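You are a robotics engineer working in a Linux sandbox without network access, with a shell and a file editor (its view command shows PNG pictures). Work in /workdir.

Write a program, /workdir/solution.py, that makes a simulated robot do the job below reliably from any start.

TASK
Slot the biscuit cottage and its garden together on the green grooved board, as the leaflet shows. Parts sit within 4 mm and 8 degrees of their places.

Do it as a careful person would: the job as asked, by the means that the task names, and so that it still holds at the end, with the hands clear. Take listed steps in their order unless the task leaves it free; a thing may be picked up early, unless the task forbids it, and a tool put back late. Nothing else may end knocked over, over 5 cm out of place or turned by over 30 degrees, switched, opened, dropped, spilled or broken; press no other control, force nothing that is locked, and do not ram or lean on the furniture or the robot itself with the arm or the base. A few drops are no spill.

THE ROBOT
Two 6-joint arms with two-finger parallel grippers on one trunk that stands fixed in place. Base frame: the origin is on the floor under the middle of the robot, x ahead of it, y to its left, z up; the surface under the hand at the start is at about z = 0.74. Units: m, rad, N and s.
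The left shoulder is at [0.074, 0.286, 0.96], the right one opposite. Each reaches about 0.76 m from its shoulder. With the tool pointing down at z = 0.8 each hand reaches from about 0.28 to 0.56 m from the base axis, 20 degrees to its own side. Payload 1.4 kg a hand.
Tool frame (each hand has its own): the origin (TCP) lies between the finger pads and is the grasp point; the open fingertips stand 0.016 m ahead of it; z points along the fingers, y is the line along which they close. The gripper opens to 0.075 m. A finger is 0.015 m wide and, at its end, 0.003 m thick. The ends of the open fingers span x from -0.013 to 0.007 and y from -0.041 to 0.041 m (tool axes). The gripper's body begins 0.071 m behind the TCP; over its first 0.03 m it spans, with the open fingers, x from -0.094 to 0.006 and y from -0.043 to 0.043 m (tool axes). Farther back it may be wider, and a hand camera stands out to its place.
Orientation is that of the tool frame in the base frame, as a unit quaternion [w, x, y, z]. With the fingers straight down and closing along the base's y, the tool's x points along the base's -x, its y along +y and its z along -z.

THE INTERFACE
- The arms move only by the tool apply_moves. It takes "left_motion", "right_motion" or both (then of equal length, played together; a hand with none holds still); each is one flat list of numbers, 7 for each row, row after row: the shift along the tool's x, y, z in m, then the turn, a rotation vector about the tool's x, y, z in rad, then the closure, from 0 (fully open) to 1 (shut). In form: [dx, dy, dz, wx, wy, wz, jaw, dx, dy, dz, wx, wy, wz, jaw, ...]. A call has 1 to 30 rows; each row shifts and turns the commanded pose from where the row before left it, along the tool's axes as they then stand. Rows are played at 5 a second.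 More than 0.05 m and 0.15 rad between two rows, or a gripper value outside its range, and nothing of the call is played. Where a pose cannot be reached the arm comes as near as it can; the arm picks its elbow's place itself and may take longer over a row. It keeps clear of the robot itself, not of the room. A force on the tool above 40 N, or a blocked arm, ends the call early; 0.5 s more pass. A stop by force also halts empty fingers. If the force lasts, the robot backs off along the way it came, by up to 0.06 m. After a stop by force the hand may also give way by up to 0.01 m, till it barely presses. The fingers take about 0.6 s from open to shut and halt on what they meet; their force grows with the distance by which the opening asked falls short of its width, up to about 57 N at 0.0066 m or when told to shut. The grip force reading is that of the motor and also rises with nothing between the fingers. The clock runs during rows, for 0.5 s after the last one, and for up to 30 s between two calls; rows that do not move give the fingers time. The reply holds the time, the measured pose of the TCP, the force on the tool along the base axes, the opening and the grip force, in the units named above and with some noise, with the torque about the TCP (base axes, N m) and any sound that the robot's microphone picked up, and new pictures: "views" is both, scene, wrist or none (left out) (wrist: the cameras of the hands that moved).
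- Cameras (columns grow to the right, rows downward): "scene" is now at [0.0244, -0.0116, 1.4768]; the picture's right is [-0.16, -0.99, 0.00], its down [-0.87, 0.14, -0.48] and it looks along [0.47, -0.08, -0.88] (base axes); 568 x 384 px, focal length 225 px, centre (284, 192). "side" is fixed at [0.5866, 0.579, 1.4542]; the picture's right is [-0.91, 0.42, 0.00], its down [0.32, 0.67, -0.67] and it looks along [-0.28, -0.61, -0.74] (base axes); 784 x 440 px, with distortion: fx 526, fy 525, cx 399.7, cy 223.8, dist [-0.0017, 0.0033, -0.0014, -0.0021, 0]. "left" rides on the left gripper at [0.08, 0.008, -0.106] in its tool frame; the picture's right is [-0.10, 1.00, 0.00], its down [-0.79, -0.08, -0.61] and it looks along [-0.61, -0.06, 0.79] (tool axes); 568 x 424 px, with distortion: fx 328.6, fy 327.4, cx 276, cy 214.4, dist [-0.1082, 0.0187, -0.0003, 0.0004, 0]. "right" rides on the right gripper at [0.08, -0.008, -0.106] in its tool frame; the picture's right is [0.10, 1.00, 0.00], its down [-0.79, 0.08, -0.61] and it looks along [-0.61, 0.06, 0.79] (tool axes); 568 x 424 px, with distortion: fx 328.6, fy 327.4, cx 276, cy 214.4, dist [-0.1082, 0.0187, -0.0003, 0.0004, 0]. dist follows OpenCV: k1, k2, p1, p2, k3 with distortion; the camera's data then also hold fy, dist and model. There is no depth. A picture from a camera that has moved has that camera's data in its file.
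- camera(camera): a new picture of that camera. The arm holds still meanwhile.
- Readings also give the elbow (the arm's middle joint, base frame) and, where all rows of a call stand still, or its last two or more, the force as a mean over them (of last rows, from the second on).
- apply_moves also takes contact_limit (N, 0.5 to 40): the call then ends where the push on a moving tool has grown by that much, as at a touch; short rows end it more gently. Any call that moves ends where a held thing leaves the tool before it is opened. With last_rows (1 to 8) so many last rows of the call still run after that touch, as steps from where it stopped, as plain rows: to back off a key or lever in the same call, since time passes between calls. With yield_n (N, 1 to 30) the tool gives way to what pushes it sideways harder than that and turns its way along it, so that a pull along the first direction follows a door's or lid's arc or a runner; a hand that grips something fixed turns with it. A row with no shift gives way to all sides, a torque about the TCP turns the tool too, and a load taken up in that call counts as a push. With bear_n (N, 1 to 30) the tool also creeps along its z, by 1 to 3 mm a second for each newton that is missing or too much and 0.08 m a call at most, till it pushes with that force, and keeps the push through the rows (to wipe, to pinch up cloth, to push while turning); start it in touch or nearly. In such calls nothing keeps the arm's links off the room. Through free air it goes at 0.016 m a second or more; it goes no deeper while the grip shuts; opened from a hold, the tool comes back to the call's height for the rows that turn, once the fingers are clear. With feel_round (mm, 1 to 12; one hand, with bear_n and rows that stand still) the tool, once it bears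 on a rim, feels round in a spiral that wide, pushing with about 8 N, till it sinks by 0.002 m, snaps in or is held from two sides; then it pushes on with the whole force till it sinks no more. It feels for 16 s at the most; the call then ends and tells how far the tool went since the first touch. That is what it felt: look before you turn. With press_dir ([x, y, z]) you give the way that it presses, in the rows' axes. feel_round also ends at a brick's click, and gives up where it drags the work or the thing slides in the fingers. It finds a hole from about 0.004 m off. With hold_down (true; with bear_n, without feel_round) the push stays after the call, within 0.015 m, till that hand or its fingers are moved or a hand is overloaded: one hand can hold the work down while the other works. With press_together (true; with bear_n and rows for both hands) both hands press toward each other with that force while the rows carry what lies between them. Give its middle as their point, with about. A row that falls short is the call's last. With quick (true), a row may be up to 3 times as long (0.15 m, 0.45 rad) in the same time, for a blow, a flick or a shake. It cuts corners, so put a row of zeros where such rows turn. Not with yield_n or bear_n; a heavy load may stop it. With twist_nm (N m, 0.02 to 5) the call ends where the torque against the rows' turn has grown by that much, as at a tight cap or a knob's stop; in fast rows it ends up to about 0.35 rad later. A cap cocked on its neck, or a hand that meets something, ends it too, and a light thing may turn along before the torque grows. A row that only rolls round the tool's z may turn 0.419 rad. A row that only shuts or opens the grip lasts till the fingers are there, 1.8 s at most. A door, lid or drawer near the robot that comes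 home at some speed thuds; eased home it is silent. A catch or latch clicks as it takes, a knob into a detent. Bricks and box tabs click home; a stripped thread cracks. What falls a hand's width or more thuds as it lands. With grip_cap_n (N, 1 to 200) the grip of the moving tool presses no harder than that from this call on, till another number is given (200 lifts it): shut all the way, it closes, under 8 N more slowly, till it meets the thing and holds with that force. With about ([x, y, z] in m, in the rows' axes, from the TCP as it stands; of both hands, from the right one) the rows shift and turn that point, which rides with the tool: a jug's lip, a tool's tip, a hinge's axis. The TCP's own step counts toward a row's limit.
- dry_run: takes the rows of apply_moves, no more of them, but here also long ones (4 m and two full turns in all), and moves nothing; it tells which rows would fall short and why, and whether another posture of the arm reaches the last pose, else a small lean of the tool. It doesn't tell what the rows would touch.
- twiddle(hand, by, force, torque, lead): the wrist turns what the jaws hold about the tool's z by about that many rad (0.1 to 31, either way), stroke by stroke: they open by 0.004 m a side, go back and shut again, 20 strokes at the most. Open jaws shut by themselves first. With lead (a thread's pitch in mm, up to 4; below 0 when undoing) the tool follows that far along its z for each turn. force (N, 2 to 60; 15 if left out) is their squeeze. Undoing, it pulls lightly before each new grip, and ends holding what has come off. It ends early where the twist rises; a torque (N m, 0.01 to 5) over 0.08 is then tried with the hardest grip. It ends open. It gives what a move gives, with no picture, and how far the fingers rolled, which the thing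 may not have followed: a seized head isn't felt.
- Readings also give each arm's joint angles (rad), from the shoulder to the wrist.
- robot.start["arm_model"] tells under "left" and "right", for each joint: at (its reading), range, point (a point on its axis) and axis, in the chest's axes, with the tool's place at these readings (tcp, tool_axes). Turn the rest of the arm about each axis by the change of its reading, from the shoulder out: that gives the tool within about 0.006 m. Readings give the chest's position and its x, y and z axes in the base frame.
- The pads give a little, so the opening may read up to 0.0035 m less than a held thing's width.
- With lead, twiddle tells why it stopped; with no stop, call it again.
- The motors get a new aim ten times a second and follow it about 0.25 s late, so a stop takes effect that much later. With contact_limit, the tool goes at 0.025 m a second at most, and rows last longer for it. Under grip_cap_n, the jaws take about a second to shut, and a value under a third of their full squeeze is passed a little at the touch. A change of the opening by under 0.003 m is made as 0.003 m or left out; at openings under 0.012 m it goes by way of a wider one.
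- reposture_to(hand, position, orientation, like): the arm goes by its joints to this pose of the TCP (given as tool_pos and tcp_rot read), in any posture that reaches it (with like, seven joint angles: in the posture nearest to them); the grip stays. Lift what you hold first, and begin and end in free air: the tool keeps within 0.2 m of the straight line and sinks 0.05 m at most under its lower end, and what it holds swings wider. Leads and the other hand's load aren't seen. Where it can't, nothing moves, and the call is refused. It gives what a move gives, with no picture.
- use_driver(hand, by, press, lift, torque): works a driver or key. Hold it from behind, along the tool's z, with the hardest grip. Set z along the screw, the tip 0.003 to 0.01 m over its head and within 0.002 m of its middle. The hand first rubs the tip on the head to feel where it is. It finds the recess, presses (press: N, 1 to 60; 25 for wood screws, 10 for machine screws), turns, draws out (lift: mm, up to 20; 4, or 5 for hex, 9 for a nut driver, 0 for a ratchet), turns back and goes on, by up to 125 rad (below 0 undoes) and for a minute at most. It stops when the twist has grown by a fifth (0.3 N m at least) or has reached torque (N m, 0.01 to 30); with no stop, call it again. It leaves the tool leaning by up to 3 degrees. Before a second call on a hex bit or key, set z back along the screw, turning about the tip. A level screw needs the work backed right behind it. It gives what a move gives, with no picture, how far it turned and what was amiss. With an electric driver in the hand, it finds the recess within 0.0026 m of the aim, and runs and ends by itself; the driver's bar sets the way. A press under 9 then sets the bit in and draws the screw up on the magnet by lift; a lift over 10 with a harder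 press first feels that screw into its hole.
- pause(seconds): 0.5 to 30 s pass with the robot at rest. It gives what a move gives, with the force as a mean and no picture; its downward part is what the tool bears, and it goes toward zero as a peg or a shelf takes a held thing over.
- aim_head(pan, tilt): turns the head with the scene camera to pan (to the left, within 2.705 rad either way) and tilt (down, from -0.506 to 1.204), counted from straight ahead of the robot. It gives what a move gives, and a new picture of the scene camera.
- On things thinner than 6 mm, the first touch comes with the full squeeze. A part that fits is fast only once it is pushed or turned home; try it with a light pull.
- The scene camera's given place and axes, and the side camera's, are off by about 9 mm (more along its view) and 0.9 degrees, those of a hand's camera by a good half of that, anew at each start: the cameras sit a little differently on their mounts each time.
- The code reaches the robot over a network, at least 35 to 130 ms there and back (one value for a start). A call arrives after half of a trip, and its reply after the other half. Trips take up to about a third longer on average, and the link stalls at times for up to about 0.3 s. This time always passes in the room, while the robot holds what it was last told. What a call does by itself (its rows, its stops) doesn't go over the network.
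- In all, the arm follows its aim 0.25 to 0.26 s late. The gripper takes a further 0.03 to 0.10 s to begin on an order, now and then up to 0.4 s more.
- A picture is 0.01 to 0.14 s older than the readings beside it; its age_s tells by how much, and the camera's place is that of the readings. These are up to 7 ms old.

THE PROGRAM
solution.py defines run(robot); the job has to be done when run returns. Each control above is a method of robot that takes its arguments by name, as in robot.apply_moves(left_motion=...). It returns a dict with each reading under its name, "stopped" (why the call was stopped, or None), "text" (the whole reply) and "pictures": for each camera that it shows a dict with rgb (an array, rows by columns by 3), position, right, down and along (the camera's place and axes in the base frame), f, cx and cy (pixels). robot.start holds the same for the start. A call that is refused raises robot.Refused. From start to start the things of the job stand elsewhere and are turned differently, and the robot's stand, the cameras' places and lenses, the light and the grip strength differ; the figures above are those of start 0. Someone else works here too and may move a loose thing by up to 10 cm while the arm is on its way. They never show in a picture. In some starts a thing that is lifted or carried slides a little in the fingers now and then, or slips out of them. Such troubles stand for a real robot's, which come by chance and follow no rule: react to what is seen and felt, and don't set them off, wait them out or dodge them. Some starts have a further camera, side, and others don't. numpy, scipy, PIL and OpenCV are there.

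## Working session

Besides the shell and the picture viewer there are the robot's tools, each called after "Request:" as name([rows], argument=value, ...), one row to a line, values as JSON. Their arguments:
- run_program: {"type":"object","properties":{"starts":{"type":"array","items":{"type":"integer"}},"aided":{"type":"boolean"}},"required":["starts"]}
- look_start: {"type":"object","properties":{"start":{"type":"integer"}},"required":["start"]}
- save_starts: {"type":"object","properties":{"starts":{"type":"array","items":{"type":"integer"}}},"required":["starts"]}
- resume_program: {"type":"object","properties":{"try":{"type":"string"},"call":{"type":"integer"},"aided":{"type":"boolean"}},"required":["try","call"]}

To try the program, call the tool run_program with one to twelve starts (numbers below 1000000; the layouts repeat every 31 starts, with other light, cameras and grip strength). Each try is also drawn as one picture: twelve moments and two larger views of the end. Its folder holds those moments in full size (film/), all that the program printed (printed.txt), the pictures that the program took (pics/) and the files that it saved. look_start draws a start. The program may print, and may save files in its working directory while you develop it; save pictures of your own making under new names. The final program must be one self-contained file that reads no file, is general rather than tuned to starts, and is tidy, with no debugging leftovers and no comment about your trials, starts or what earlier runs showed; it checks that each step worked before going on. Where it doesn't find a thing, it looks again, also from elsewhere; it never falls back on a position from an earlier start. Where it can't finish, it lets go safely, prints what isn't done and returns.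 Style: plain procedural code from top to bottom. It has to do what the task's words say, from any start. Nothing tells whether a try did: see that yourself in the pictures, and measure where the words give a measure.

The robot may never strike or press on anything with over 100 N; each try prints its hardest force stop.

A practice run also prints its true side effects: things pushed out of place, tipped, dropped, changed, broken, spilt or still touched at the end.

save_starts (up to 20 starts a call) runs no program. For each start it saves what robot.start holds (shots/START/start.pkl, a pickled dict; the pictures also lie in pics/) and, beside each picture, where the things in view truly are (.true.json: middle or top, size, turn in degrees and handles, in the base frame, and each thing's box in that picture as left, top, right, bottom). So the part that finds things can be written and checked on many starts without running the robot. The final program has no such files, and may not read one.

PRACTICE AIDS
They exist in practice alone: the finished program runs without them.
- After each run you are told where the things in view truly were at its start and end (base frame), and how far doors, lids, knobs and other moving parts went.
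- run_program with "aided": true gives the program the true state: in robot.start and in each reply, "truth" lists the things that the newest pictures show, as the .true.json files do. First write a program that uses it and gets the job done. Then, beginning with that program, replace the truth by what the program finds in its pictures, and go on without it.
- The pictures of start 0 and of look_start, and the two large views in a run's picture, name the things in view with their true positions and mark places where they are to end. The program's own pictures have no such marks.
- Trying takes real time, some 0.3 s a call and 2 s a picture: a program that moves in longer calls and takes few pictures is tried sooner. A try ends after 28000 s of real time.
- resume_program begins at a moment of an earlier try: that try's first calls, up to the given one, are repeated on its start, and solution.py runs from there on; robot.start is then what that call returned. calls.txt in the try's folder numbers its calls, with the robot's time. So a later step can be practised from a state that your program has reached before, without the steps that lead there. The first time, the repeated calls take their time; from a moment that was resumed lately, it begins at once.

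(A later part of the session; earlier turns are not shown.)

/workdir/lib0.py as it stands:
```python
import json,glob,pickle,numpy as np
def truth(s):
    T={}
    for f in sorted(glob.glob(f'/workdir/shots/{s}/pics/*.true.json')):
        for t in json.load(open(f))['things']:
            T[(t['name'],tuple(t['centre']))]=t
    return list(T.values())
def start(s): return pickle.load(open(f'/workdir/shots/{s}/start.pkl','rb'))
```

View /workdir/v/a.png

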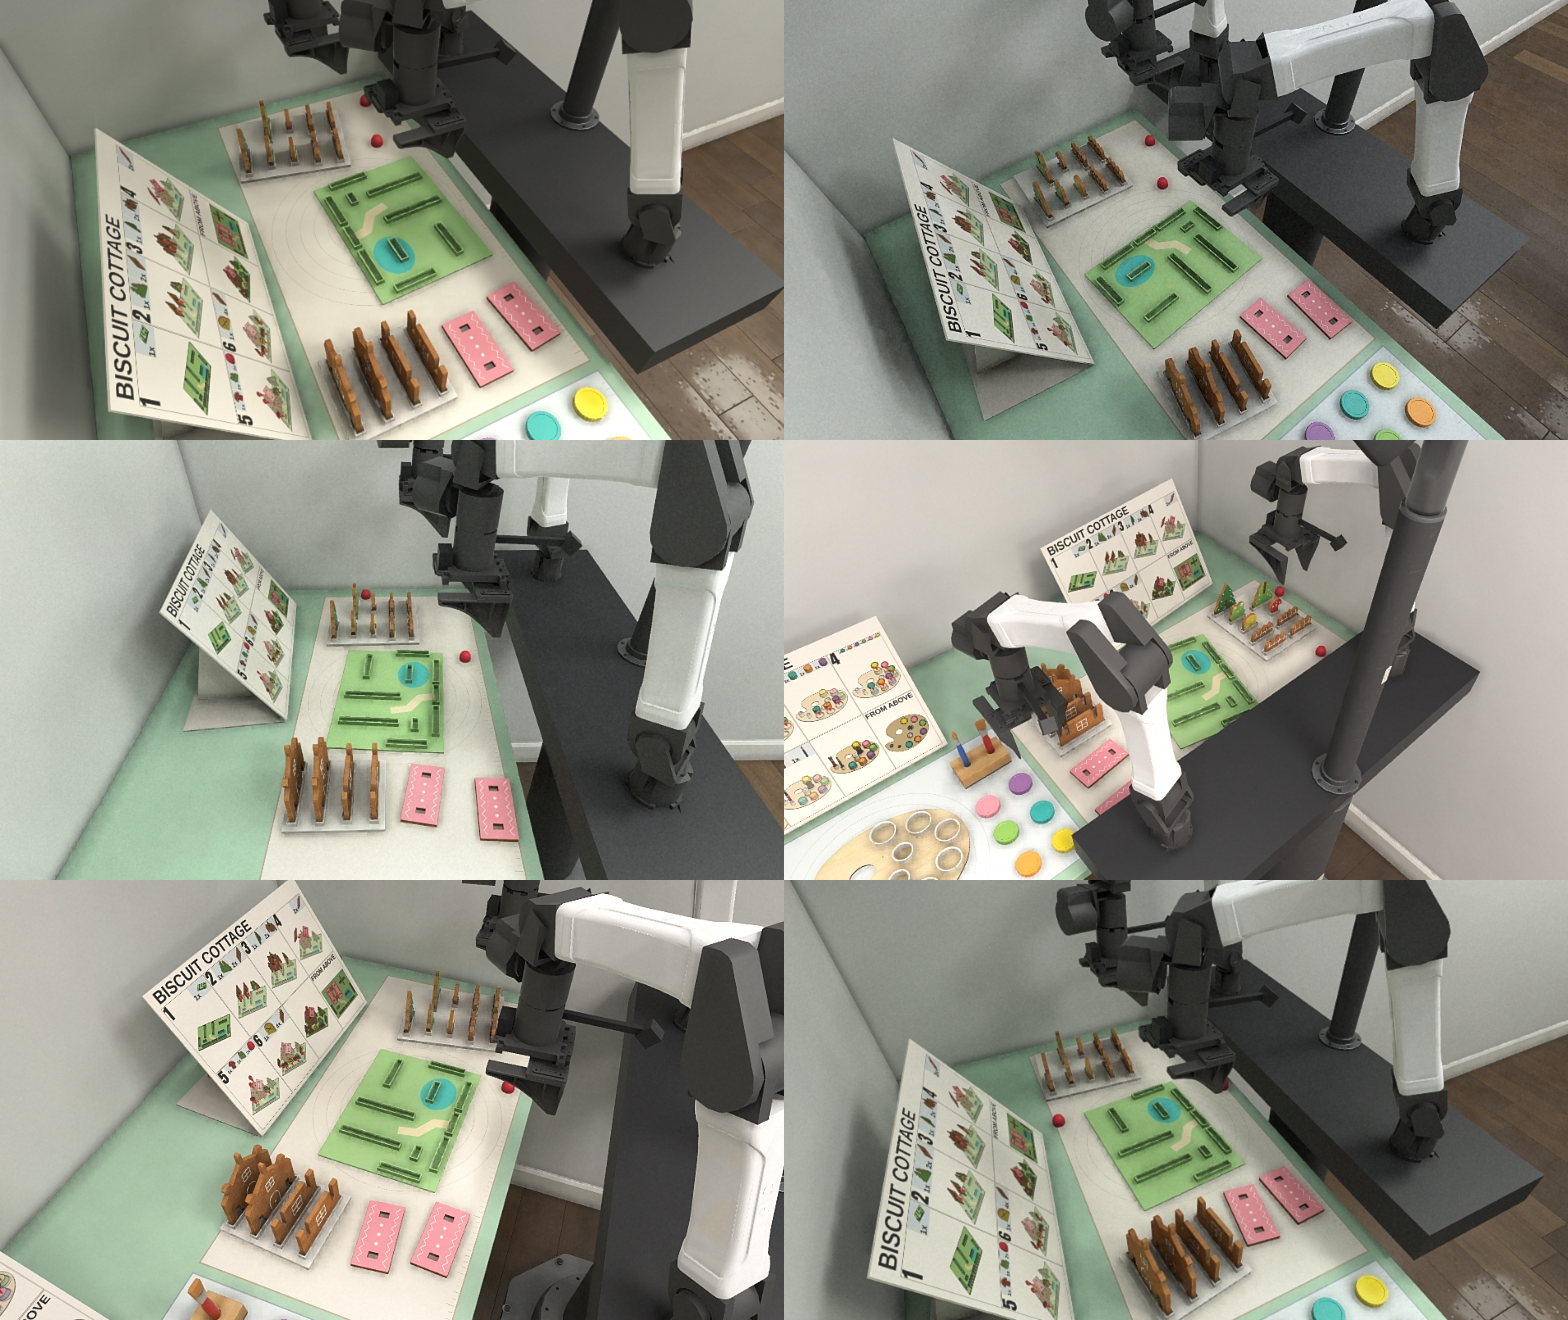

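```bash
cd /workdir; python3 -c "
from lib0 import *
import cv2
ims=[start(s)['pictures']['scene']['rgb'] for s in range(0,12)]
ims=[cv2.resize(i,(568,384)) for i in ims]
m=np.vstack([np.hstack(ims[i:i+3]) for i in range(0,12,3)])
cv2.imwrite('v/a.png',m[...,::-1])
ims=[start(s)['pictures'][c]['rgb'] for s in range(0,6) for c in ('left','right')]
ims=[cv2.resize(i[::-1,::-1],(568,424)) for i in ims]
m=np.vstack([np.hstack(ims[i:i+3]) for i in range(0,12,3)])
cv2.imwrite('v/b.png',m[...,::-1])
for s in range(31):
  d=start(s)
  print(s,[(c,p['rgb'].shape[:2],p['f']) for c,p in d['pictures'].items()],d['left_tool_pos'],d['right_tool_pos'],d['chest position'])
"
```

```text
0 [('scene', (384, 568), 224.7), ('right', (424, 568), 328.6), ('left', (424, 568), 328.6), ('side', (440, 784), 526.0)] [0.2699, 0.041, 0.9552] [0.3419, -0.1981, 0.9753] [0.0, 0.0001, 0.96]
1 [('scene', (384, 568), 227.1), ('right', (424, 568), 328.6), ('left', (424, 568), 328.6), ('side', (440, 784), 476.7)] [0.3196, 0.0922, 0.9545] [0.2799, -0.1814, 1.013] [0.0, 0.0001, 0.96]
2 [('scene', (384, 568), 275.5), ('right', (424, 568), 328.6), ('left', (424, 568), 328.6), ('side', (440, 784), 469.3)] [0.2588, 0.0794, 1.0011] [0.3142, -0.234, 1.0171] [0.0, 0.0, 0.9601]
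3 [('scene', (384, 568), 211.6), ('right', (424, 568), 328.6), ('left', (424, 568), 328.6), ('side', (440, 784), 598.4)] [0.3001, 0.3972, 0.9518] [0.3349, -0.2864, 0.9543] [0.0001, 0.0, 0.9599]
4 [('scene', (384, 568), 212.2), ('right', (424, 568), 328.6), ('left', (424, 568), 328.6), ('side', (440, 784), 528.2)] [0.2723, 0.0324, 0.954] [0.3596, -0.2365, 0.953] [-0.0001, 0.0001, 0.96]
5 [('scene', (384, 568), 278.0), ('right', (424, 568), 328.6), ('left', (424, 568), 328.6), ('side', (440, 784), 461.1)] [0.3228, 0.0923, 0.9531] [0.3275, -0.2202, 0.953] [-0.0001, 0.0001, 0.96]
6 [('scene', (384, 568), 246.5), ('right', (424, 568), 328.6), ('left', (424, 568), 328.6), ('side', (440, 784), 443.7)] [0.2696, 0.0421, 0.9549] [0.3233, -0.3266, 1.0284] [0.0, -0.0001, 0.96]
7 [('scene', (384, 568), 241.5), ('right', (424, 568), 328.6), ('left', (424, 568), 328.6), ('side', (440, 784), 497.3)] [0.295, 0.4073, 0.9507] [0.2955, -0.2584, 1.0091] [0.0001, -0.0001, 0.96]
8 [('scene', (384, 568), 235.0), ('right', (424, 568), 328.6), ('left', (424, 568), 328.6), ('side', (440, 784), 447.6)] [0.2714, -0.0143, 0.9553] [0.2575, -0.299, 0.9744] [0.0001, -0.0003, 0.9601]
9 [('scene', (384, 568), 232.7), ('right', (424, 568), 328.6), ('left', (424, 568), 328.6), ('side', (440, 784), 471.8)] [0.289, 0.4186, 0.9948] [0.3407, -0.2007, 0.9542] [-0.0001, -0.0, 0.9599]
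10 [('scene', (384, 568), 268.8), ('right', (424, 568), 328.6), ('left', (424, 568), 328.6), ('side', (440, 784), 556.8)] [0.3164, 0.1124, 0.9533] [0.3458, -0.1924, 0.9531] [-0.0001, 0.0001, 0.96]
11 [('scene', (384, 568), 244.9), ('right', (424, 568), 328.6), ('left', (424, 568), 328.6), ('side', (440, 784), 424.1)] [0.2737, 0.0228, 0.9551] [0.3003, -0.251, 0.9548] [-0.0001, -0.0001, 0.9599]
12 [('scene', (384, 568), 292.2), ('right', (424, 568), 328.6), ('left', (424, 568), 328.6), ('side', (440, 784), 479.9)] [0.2743, 0.0019, 0.9552] [0.3136, -0.2399, 1.002] [0.0001, -0.0001, 0.9602]
13 [('scene', (384, 568), 261.9), ('right', (424, 568), 328.6), ('left', (424, 568), 328.6), ('side', (440, 784), 436.9)] [0.2698, 0.0387, 0.954] [0.3021, -0.2543, 0.9784] [0.0, 0.0001, 0.9599]
14 [('scene', (384, 568), 244.5), ('right', (424, 568), 328.6), ('left', (424, 568), 328.6), ('side', (440, 784), 598.4)] [0.2741, 0.0076, 0.9544] [0.27, -0.2869, 0.9912] [-0.0, -0.0, 0.96]
15 [('scene', (384, 568), 213.9), ('right', (424, 568), 328.6), ('left', (424, 568), 328.6), ('side', (440, 784), 437.3)] [0.2739, 0.0085, 0.9555] [0.2802, -0.2788, 0.991] [0.0, 0.0002, 0.9598]
16 [('scene', (384, 568), 240.3), ('right', (424, 568), 328.6), ('left', (424, 568), 328.6), ('side', (440, 784), 598.4)] [0.3164, 0.1095, 0.9533] [0.359, -0.2139, 0.9529] [-0.0001, 0.0, 0.9601]
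17 [('scene', (384, 568), 229.6), ('right', (424, 568), 328.6), ('left', (424, 568), 328.6), ('side', (440, 784), 598.4)] [0.3182, 0.0911, 0.9532] [0.3369, -0.2076, 0.9843] [-0.0002, 0.0, 0.9598]
18 [('scene', (384, 568), 227.9), ('right', (424, 568), 328.6), ('left', (424, 568), 328.6), ('side', (440, 784), 484.9)] [0.2892, 0.4258, 0.9537] [0.345, -0.1924, 0.9538] [-0.0001, 0.0001, 0.9599]
19 [('scene', (384, 568), 265.0), ('right', (424, 568), 328.6), ('left', (424, 568), 328.6), ('side', (440, 784), 404.7)] [0.3035, 0.385, 0.952] [0.3662, -0.3311, 0.9539] [0.0, 0.0, 0.9599]
20 [('scene', (384, 568), 258.5), ('right', (424, 568), 328.6), ('left', (424, 568), 328.6), ('side', (440, 784), 598.4)] [0.2678, 0.052, 1.009] [0.3692, -0.2747, 0.9529] [0.0001, 0.0001, 0.96]
21 [('scene', (384, 568), 286.6), ('right', (424, 568), 328.6), ('left', (424, 568), 328.6), ('side', (440, 784), 464.5)] [0.2684, 0.0558, 0.9984] [0.323, -0.2273, 1.0041] [-0.0001, -0.0, 0.96]
22 [('scene', (384, 568), 215.3), ('right', (424, 568), 328.6), ('left', (424, 568), 328.6), ('side', (440, 784), 598.4)] [0.3003, 0.3938, 0.9538] [0.31, -0.2451, 0.9543] [0.0, -0.0, 0.9599]
23 [('scene', (384, 568), 270.3), ('right', (424, 568), 328.6), ('left', (424, 568), 328.6), ('side', (440, 784), 472.1)] [0.2722, 0.0301, 0.9549] [0.3185, -0.233, 0.9987] [-0.0, 0.0, 0.9601]
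24 [('scene', (384, 568), 287.1), ('right', (424, 568), 328.6), ('left', (424, 568), 328.6), ('side', (440, 784), 502.8)] [0.2703, 0.0462, 0.9546] [0.277, -0.1872, 1.0214] [0.0, 0.0001, 0.9601]
25 [('scene', (384, 568), 237.2), ('right', (424, 568), 328.6), ('left', (424, 568), 328.6), ('side', (440, 784), 598.4)] [0.2733, 0.0223, 0.9552] [0.3012, -0.2553, 1.0258] [0.0001, -0.0, 0.9601]
26 [('scene', (384, 568), 281.1), ('right', (424, 568), 328.6), ('left', (424, 568), 328.6), ('side', (440, 784), 437.6)] [0.2918, 0.416, 0.9531] [0.3274, -0.2218, 0.9544] [0.0001, -0.0, 0.9601]
27 [('scene', (384, 568), 218.3), ('right', (424, 568), 328.6), ('left', (424, 568), 328.6), ('side', (440, 784), 598.4)] [0.2724, -0.0232, 0.9553] [0.3019, -0.2944, 0.9541] [-0.0001, 0.0, 0.9598]
28 [('scene', (384, 568), 239.8), ('right', (424, 568), 328.6), ('left', (424, 568), 328.6), ('side', (440, 784), 487.7)] [0.2709, -0.043, 0.955] [0.2827, -0.3713, 0.9532] [-0.0, -0.0001, 0.96]
29 [('scene', (384, 568), 222.9), ('right', (424, 568), 328.6), ('left', (424, 568), 328.6), ('side', (440, 784), 487.7)] [0.2614, 0.0732, 0.9838] [0.3774, -0.2678, 0.953] [-0.0001, -0.0001, 0.9601]
30 [('scene', (384, 568), 244.1), ('right', (424, 568), 328.6), ('left', (424, 568), 328.6), ('side', (440, 784), 441.9)] [0.2723, 0.0332, 0.9536] [0.2925, -0.2677, 1.0106] [0.0, 0.0001, 0.96]
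```

View /workdir/v/a.png

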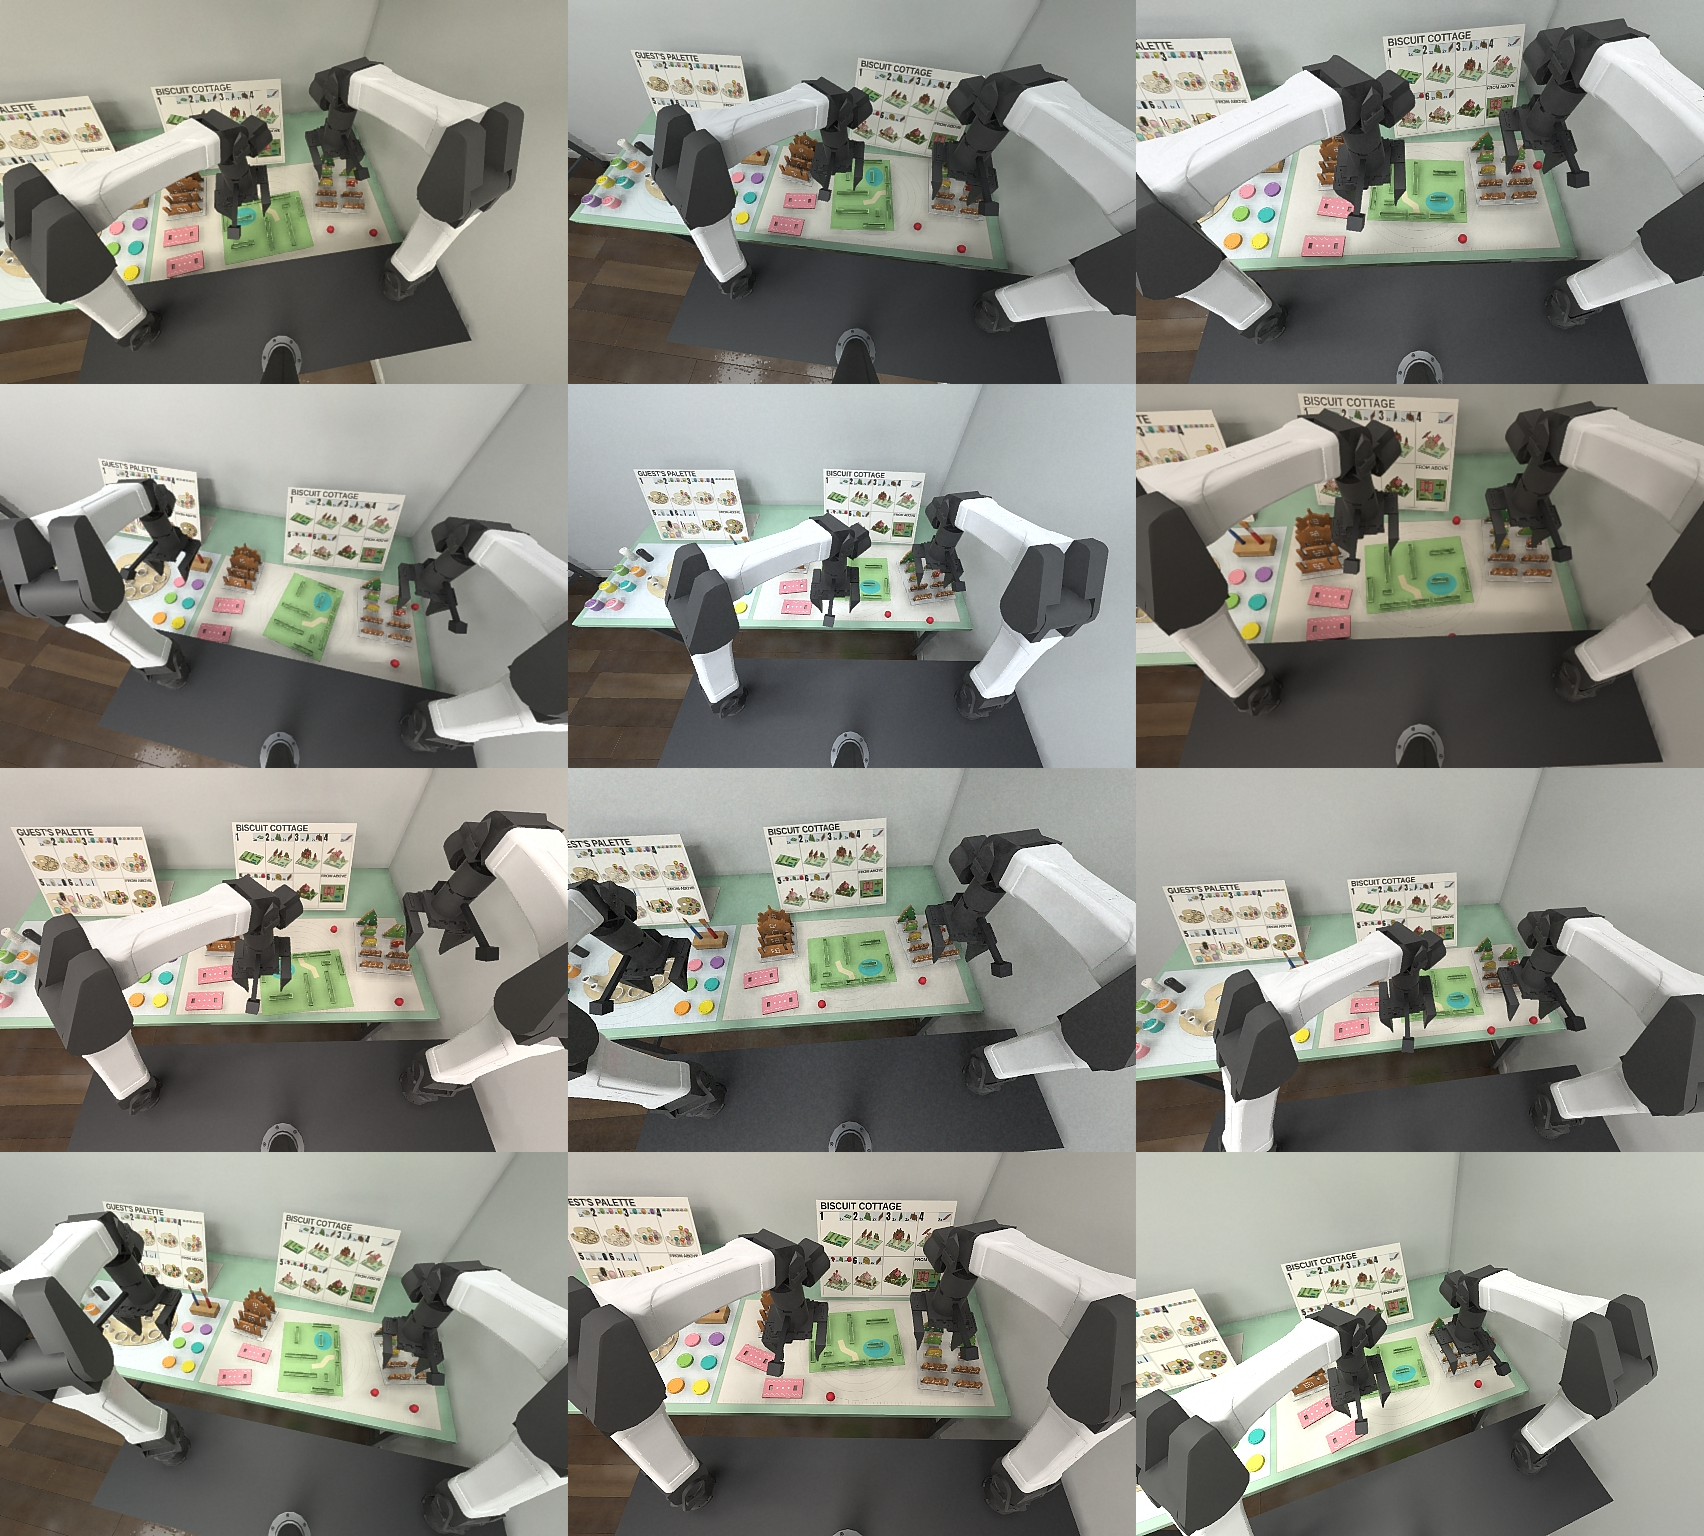

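View /workdir/v/b.png

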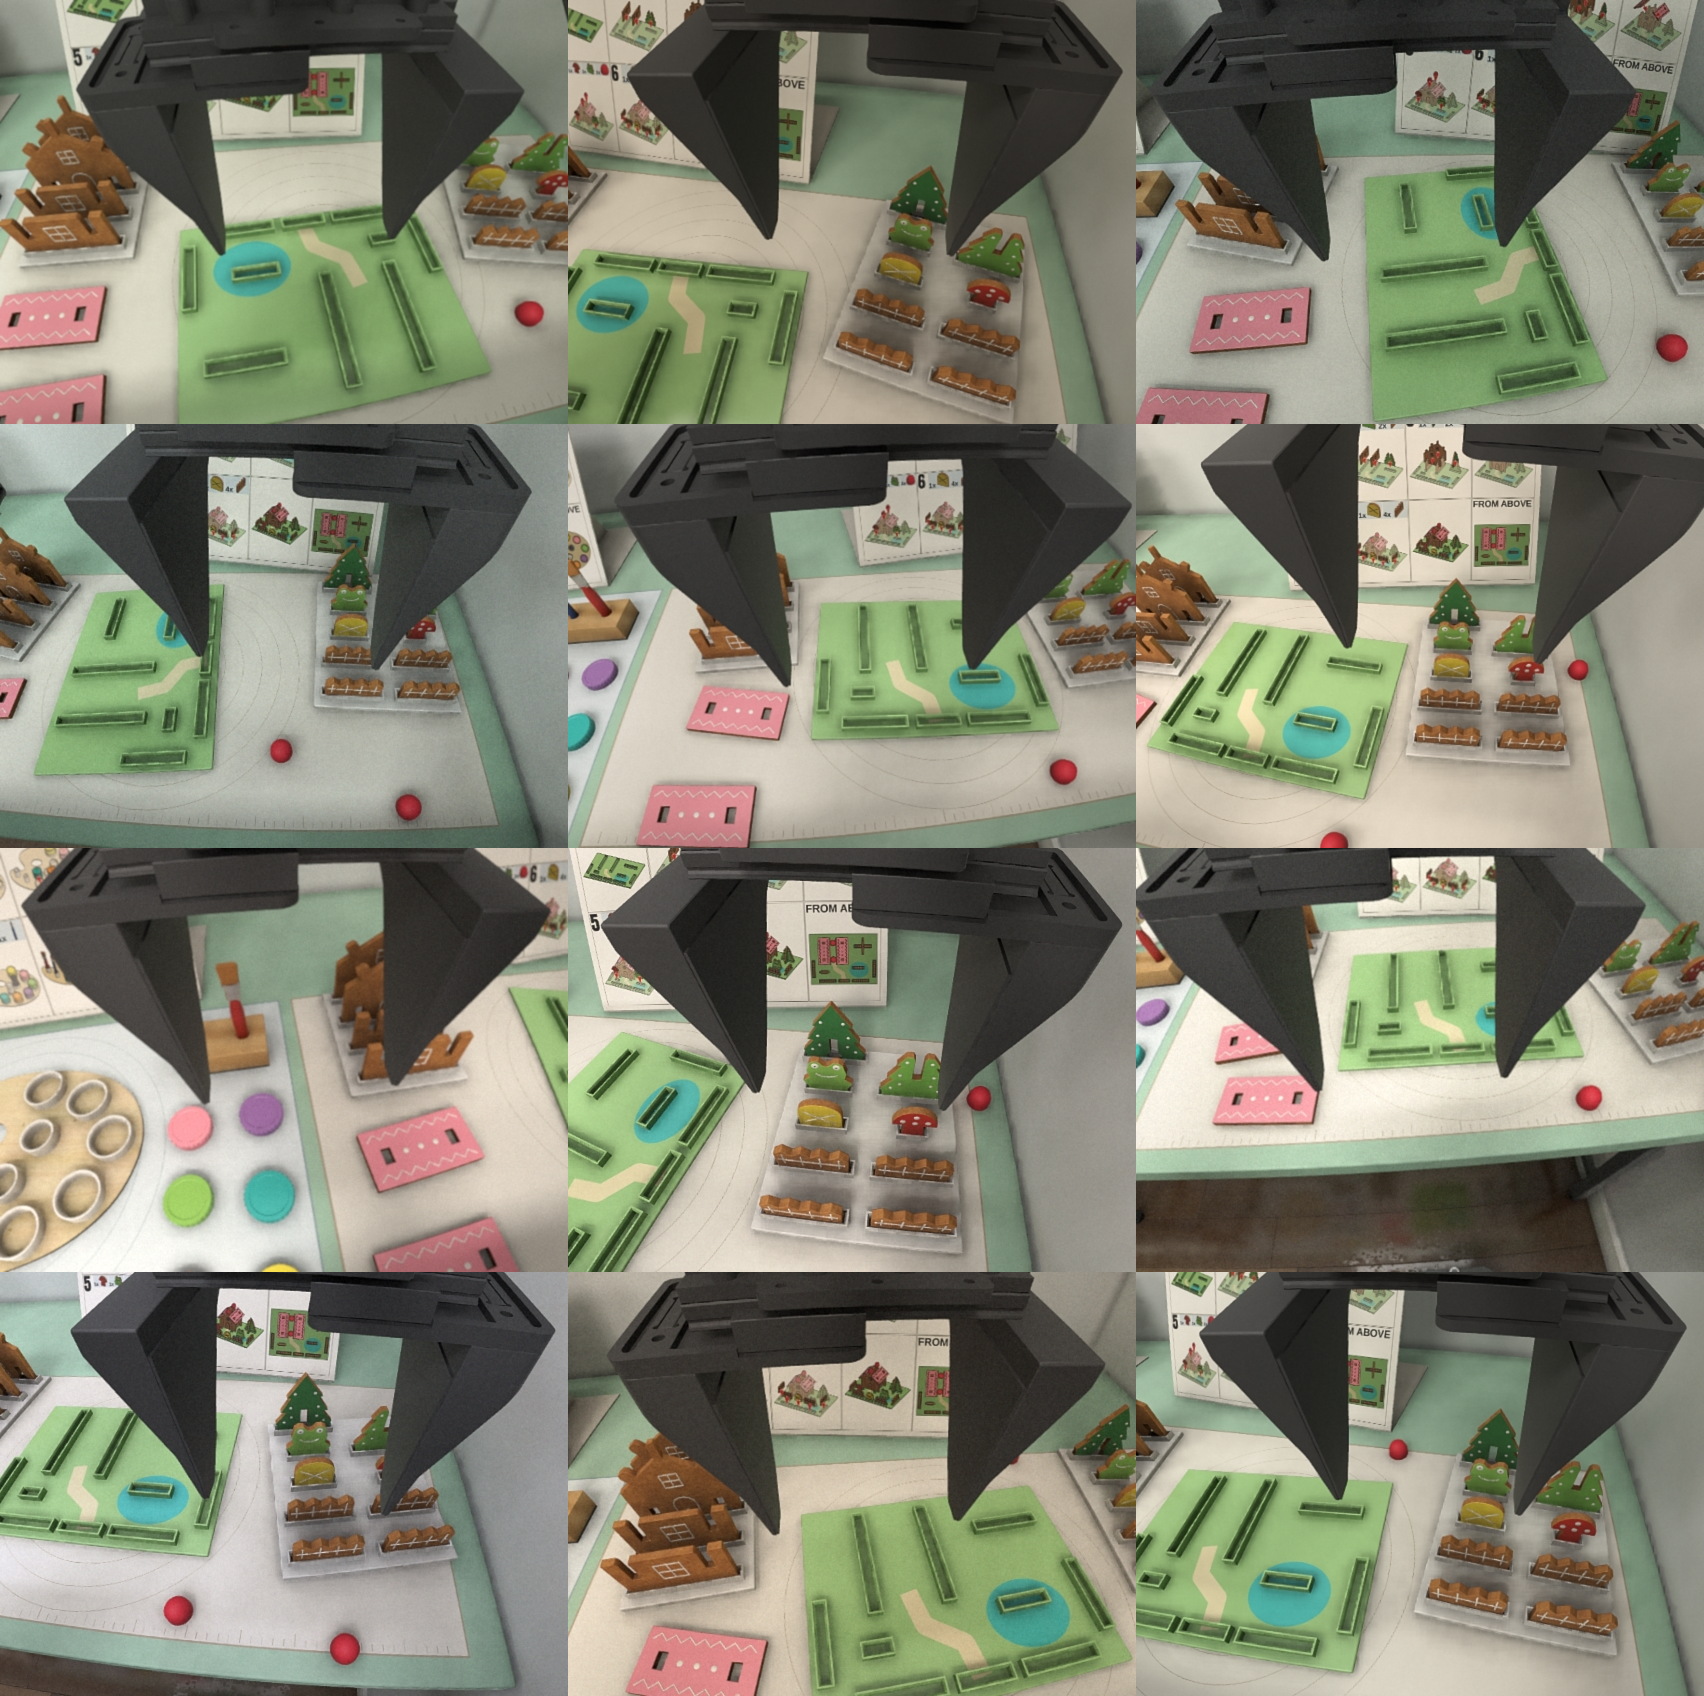

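```bash
cd /workdir; cat >> lib0.py <<'E'
import cv2
def ray(p,u,v):
    K=np.array([[p['f'],0,p['cx']],[0,p.get('fy',p['f']),p['cy']],[0,0,1]])
    d=np.array(p.get('dist',np.zeros(5)),float)
    x,y=cv2.undistortPoints(np.array([[[u,v]]],float),K,d)[0,0]
    return x*np.array(p['right'])+y*np.array(p['down'])+np.array(p['along'])
def onz(p,u,v,z):
    r=ray(p,u,v); o=np.array(p['position']); return o+r*(z-o[2])/r[2]
E
python3 -c "
from lib0 import *
p=start(3)['pictures']['scene']
print(onz(p,285,180,.74),onz(p,392,190,.74))
p=start(3)['pictures']['side']
print(onz(p,432,140,.74))
"
cat > solution.py <<'E'
import numpy as np, os, sys
from scipy.spatial.transform import Rotation as Rot
def quat(q): return Rot.from_quat([q[1],q[2],q[3],q[0]]).as_matrix()
DOWN=np.diag([-1.,1,-1])
def run(robot):
    print(os.getcwd(), sys.path, os.listdir('.'), os.path.exists('/workdir/lib0.py'), dir(robot))
    cmd={h:[np.array(robot.start[h+'_tool_pos']),quat(robot.start[h+'_tcp_rot'])] for h in ('left','right')}
    def go(h,p,R,jaw=0,**k):
        p0,R0=cmd[h]; p=np.array(p,float)
        w=Rot.from_matrix(R0.T@R).as_rotvec()
        n=int(max(1,np.ceil(np.linalg.norm(p-p0)/.03),np.ceil(np.linalg.norm(w)/.12)))
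        rows=[];Rk=R0
        for i in range(n):
            rows+=[*(Rk.T@(p-p0)/n),*(w/n),jaw]; Rk=Rk@Rot.from_rotvec(w/n).as_matrix()
        r=robot.apply_moves(**{h+'_motion':[float(x) for x in rows]},**k)
        cmd[h]=[p,R]
        print(h,'cmd',p,'got',r[h+'_tool_pos'],np.degrees(Rot.from_matrix(quat(r[h+'_tcp_rot'])@R.T).as_rotvec()).round(2),r['stopped'],r[h+'_force'],r['t'])
        return r
    def pitch(a,yaw=0): return Rot.from_euler('z',yaw,degrees=True).as_matrix()@Rot.from_euler('y',-a,degrees=True).as_matrix()@DOWN
    r=go('right',[.35,-.15,1.02],pitch(30),views='wrist'); print(r['text'])
    for z in (1.02,.95,.88):
      for y in (-.13,-.05,.03):
        go('right',[.47+(z-.88)*.45,y,z+.03],pitch(50),views='wrist')
E
```

```text
[0.56354571 0.11794301 0.74      ] [ 0.60111026 -0.33361553  0.74      ]
[ 0.62985803 -0.32327059  0.74      ]
```

Request:
run_program(starts=[3], aided=true)

```text
start 3: the program ran to its end; ended at 15 s after 10 calls; force stops 0; side effects: none; picture: runs/004_start3/film.png
truly, at the start (base frame, m): grooved board middle [0.361, -0.009, 0.747], turned -13.0 degrees; wall biscuit middle [0.448, 0.263, 0.778], turned -90.0 degrees; wall biscuit middle [0.406, 0.263, 0.778], turned -90.0 degrees; gable biscuit middle [0.532, 0.264, 0.807], turned -90.0 degrees; gable biscuit middle [0.49, 0.264, 0.807], turned -90.0 degrees; cleft tree biscuit middle [0.46, -0.336, 0.784], turned -90.0 degrees; pointed tree biscuit middle [0.505, -0.244, 0.793], turned -90.0 degrees; frog biscuit middle [0.46, -0.244, 0.775], turned -90.0 degrees; toadstool biscuit middle [0.415, -0.336, 0.772], turned -90.0 degrees; fence biscuit middle [0.37, -0.336, 0.767], turned -90.0 degrees; fence biscuit middle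 [0.37, -0.244, 0.767], turned -90.0 degrees; fence biscuit middle [0.325, -0.336, 0.767], turned -90.0 degrees; fence biscuit middle [0.325, -0.244, 0.767], turned -90.0 degrees; gate biscuit middle [0.415, -0.244, 0.771], turned -90.0 degrees; roof biscuit middle [0.324, 0.278, 0.744], turned -83.0 degrees; roof biscuit middle [0.216, 0.29, 0.744], turned -85.0 degrees
truly, at the end (base frame, m): grooved board middle [0.361, -0.009, 0.747], turned -13.0 degrees; wall biscuit middle [0.448, 0.263, 0.778], turned -90.0 degrees; wall biscuit middle [0.406, 0.263, 0.778], turned -90.0 degrees; gable biscuit middle [0.532, 0.264, 0.807], turned -90.0 degrees; gable biscuit middle [0.49, 0.264, 0.807], turned -90.0 degrees; cleft tree biscuit middle [0.46, -0.336, 0.784], turned -90.0 degrees; pointed tree biscuit middle [0.505, -0.244, 0.793], turned -90.0 degrees; frog biscuit middle [0.46, -0.244, 0.775], turned -90.0 degrees; toadstool biscuit middle [0.415, -0.336, 0.772], turned -90.0 degrees; fence biscuit middle [0.37, -0.336, 0.767], turned -90.0 degrees; fence biscuit middle [0.37, -0.244, 0.767], turned -90.0 degrees; fence biscuit middle [0.325, -0.336, 0.767], turned -90.0 degrees; fence biscuit middle [0.325, -0.244, 0.767], turned -90.0 degrees; gate biscuit middle [0.415, -0.244, 0.771], turned -90.0 degrees; roof biscuit middle [0.324, 0.278, 0.744], turned -83.0 degrees; roof biscuit middle [0.216, 0.29, 0.744], turned -85.0 degrees
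right cmd [ 0.35 -0.15  1.02] got [0.3503, -0.1522, 1.0174] [-0.23  0.68  0.41] None [3.9, 1.9, 2.9] 1.8
t: 1.8
left_tool_pos: [0.3, 0.3973, 0.9518]
left_tcp_rot: [-0.004, -0.001, 1.0, 0.008]
left_force: [0.1, -0.2, -0.7]
left_wrist_torque: [0.0, 0.0, 0.03]
left_grip_width: 0.0751
left_gripper_force: 0.0
left_joint angles: [-0.319, 0.117, 0.0, 1.817, 1.213, 1.588, -0.318]
left_elbow: [0.1079, 0.3161, 1.2219]
right_tool_pos: [0.3503, -0.1522, 1.0174]
right_tcp_rot: [0.253, -0.004, 0.967, -0.001]
right_force: [3.9, 1.9, 2.9]
right_wrist_torque: [0.01, 0.12, 0.0]
right_grip_width: 0.0751
right_gripper_force: 0.2
right_joint angles: [0.539, -0.056, 0.0, 1.761, 0.988, 1.826, 0.475]
right_elbow: [0.0639, -0.2969, 1.2242]
right joints allow a turn about the tool's z of: [1.571, -2.618]
chest position: [0.0001, 0.0, 0.9599]
chest axes: [[1.0, 0.0, 0.0], [0.0, 1.0, 0.0], [0.0, 0.0, 1.0]]
head pan, tilt: [0.199, 0.995]
right cmd [ 0.533 -0.13   1.05 ] got [0.5306, -0.1277, 1.0511] [0.01 0.31 0.26] None [4.0, 3.6, 3.1] 3.8
right cmd [ 0.533 -0.05   1.05 ] got [0.5307, -0.0503, 1.053] [ 0.01 -0.05  0.26] None [-8.0, -6.6, -5.1] 5.0
right cmd [0.533 0.03  1.05 ] got [0.5309, 0.0298, 1.0478] [-0.3   0.46  0.37] None [-2.6, -3.2, -0.3] 6.3
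right cmd [ 0.5015 -0.13    0.98  ] got [0.5007, -0.1308, 0.9793] [-0.26  0.1  -0.25] None [3.2, 2.6, 1.5] 8.1
right cmd [ 0.5015 -0.05    0.98  ] got [0.4997, -0.0497, 0.9802] [ 0.06 -0.05  0.41] None [-6.4, -6.2, -3.0] 9.3
right cmd [0.5015 0.03   0.98  ] got [0.5023, 0.031, 0.9794] [0.11 0.1  0.3 ] None [-6.7, -7.3, -3.3] 10.5
right cmd [ 0.47 -0.13  0.91] got [0.4721, -0.1332, 0.9076] [-0.31  0.2  -0.15] None [6.7, 4.4, -0.1] 12.3
right cmd [ 0.47 -0.05  0.91] got [0.4705, -0.0521, 0.9092] [ 0.11 -0.05  0.3 ] None [-3.9, -4.7, -0.2] 13.5
right cmd [0.47 0.03 0.91] got [0.4709, 0.03, 0.9096] [ 0.11 -0.05  0.3 ] None [-4.2, -5.4, 0.2] 14.7
```

```bash
cd /workdir; ls -R runs/004_start3 | head -60; cat runs/004_start3/calls.txt | cut -c1-200; python3 -c "
import cv2,glob,numpy as np
f=sorted(glob.glob('runs/004_start3/pics/*right.png'))[-9:]
ims=[cv2.imread(i)[::-1,::-1] for i in f]
cv2.imwrite('v/a.png',np.vstack([np.hstack(ims[i:i+3]) for i in range(0,9,3)]))
"
```

```text
runs/004_start3:
calls.txt
film
film.png
pics
printed.txt
solution.py

runs/004_start3/film:
00_0s.png
01_0s.png
02_6s.png
03_6s.png
04_6s.png
05_6s.png
06_12s.png
07_12s.png
08_12s.png
09_12s.png
10_15s.png
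11_15s.png

runs/004_start3/pics:
000_left.json
000_left.png
000_right.json
000_right.png
000_scene.json
000_scene.png
000_side.json
000_side.png
001_right.json
001_right.png
002_right.json
002_right.png
003_right.json
003_right.png
004_right.json
004_right.png
006_right.json
006_right.png
007_right.json
007_right.png
008_right.json
008_right.png
009_right.json
009_right.png
011_right.json
011_right.png
012_right.json
012_right.png
1 1.8 s apply_moves
2 3.8 s apply_moves
3 5.0 s apply_moves
4 6.3 s apply_moves
5 8.1 s apply_moves
6 9.3 s apply_moves
7 10.5 s apply_moves
8 12.3 s apply_moves
9 13.5 s apply_moves
10 14.7 s apply_moves
```

View /workdir/v/a.png

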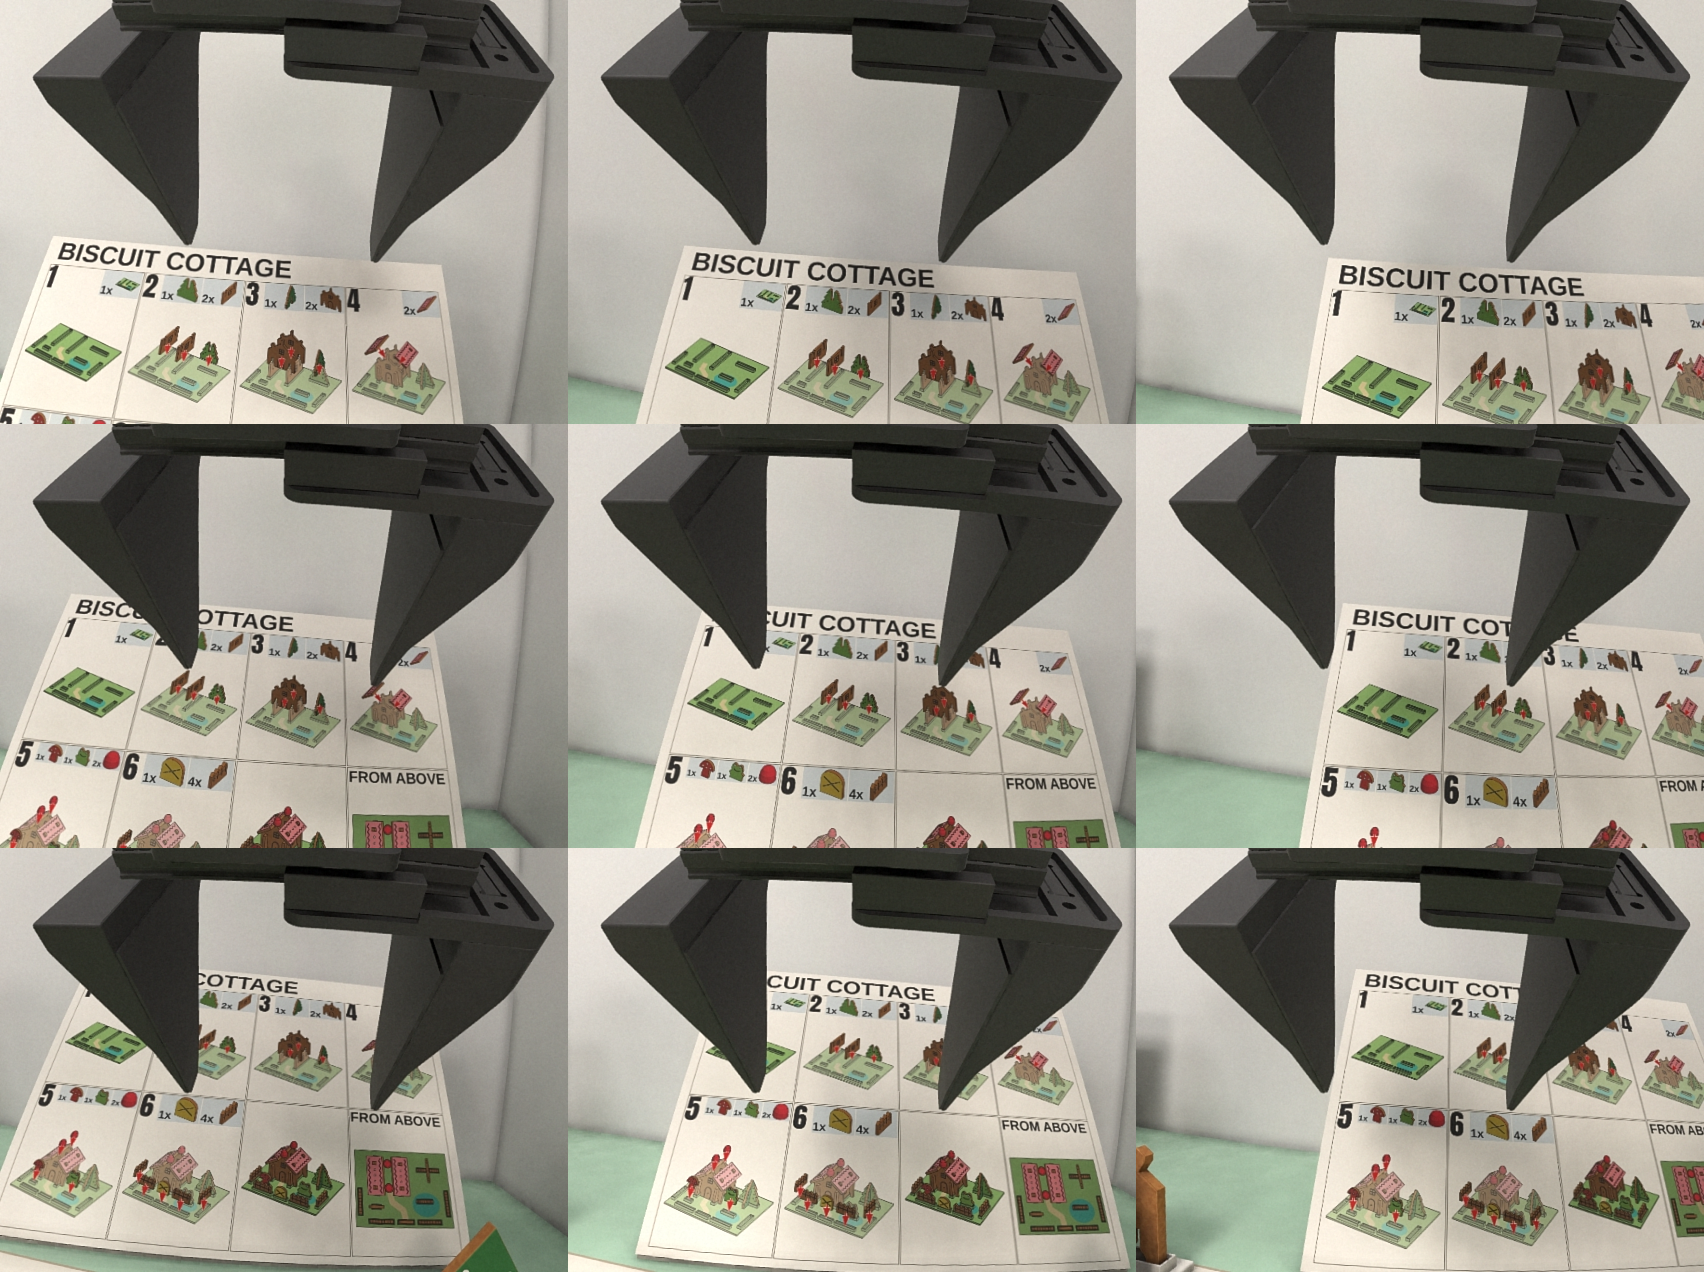

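View /workdir/runs/004_start3/film.png

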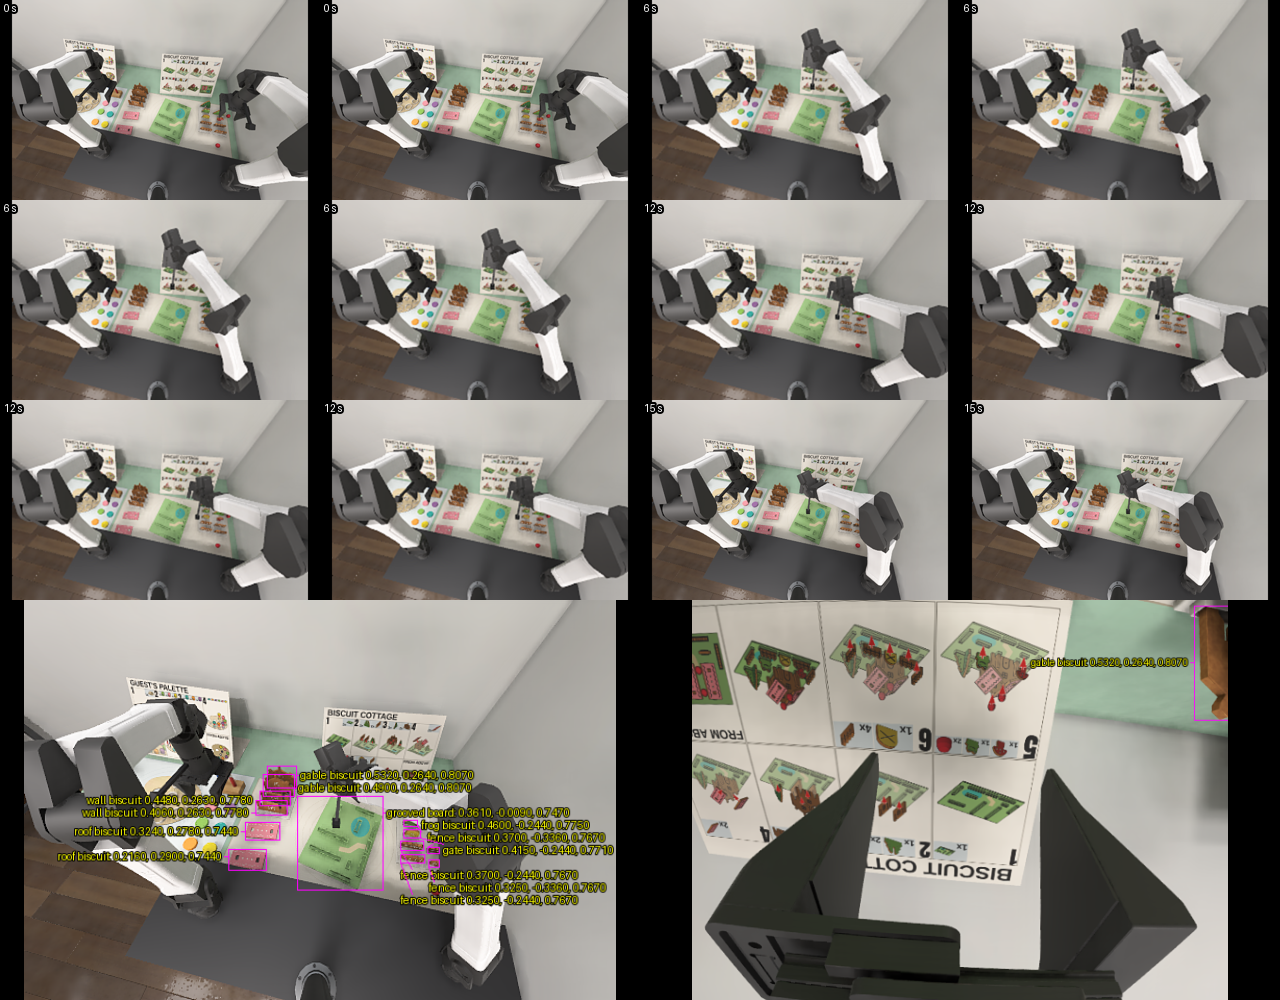

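```bash
cd /workdir; cat >> lib0.py <<'E'
def loadpic(path):
    p=json.load(open(path[:-4]+'.json')); p['rgb']=cv2.imread(path)[...,::-1].copy()
    for k in ('position','right','down','along'): p[k]=np.array(p[k])
    return p
def tri(obs):
    A=np.zeros((3,3));b=np.zeros(3)
    for p,u,v in obs:
        r=ray(p,u,v);r/=np.linalg.norm(r);M=np.eye(3)-np.outer(r,r);A+=M;b+=M@p['position']
    return np.linalg.solve(A,b)
E
python3 -c "
from lib0 import *
f=sorted(glob.glob('runs/004_start3/pics/*right.png'))[-9:]
P=[loadpic(i) for i in f]
def o(i,X,Y): return (P[i],567-(X-568*(i%3)),423-(Y-424*(i//3)))
print('TL',tri([o(0,53,237),o(1,685,246),o(2,1328,258),o(3,72,594),o(8,1355,969)]))
print('TR',tri([o(0,441,266),o(1,1076,273),o(4,1069,631)]))
print('BL',tri([o(7,636,1254),o(6,-3,1236)]))
"

```

```text
TL [0.70409489 0.13262315 0.99408903]
TR [ 0.75797189 -0.28255357  0.99176793]
BL [0.61854393 0.16937922 0.68820822]
```

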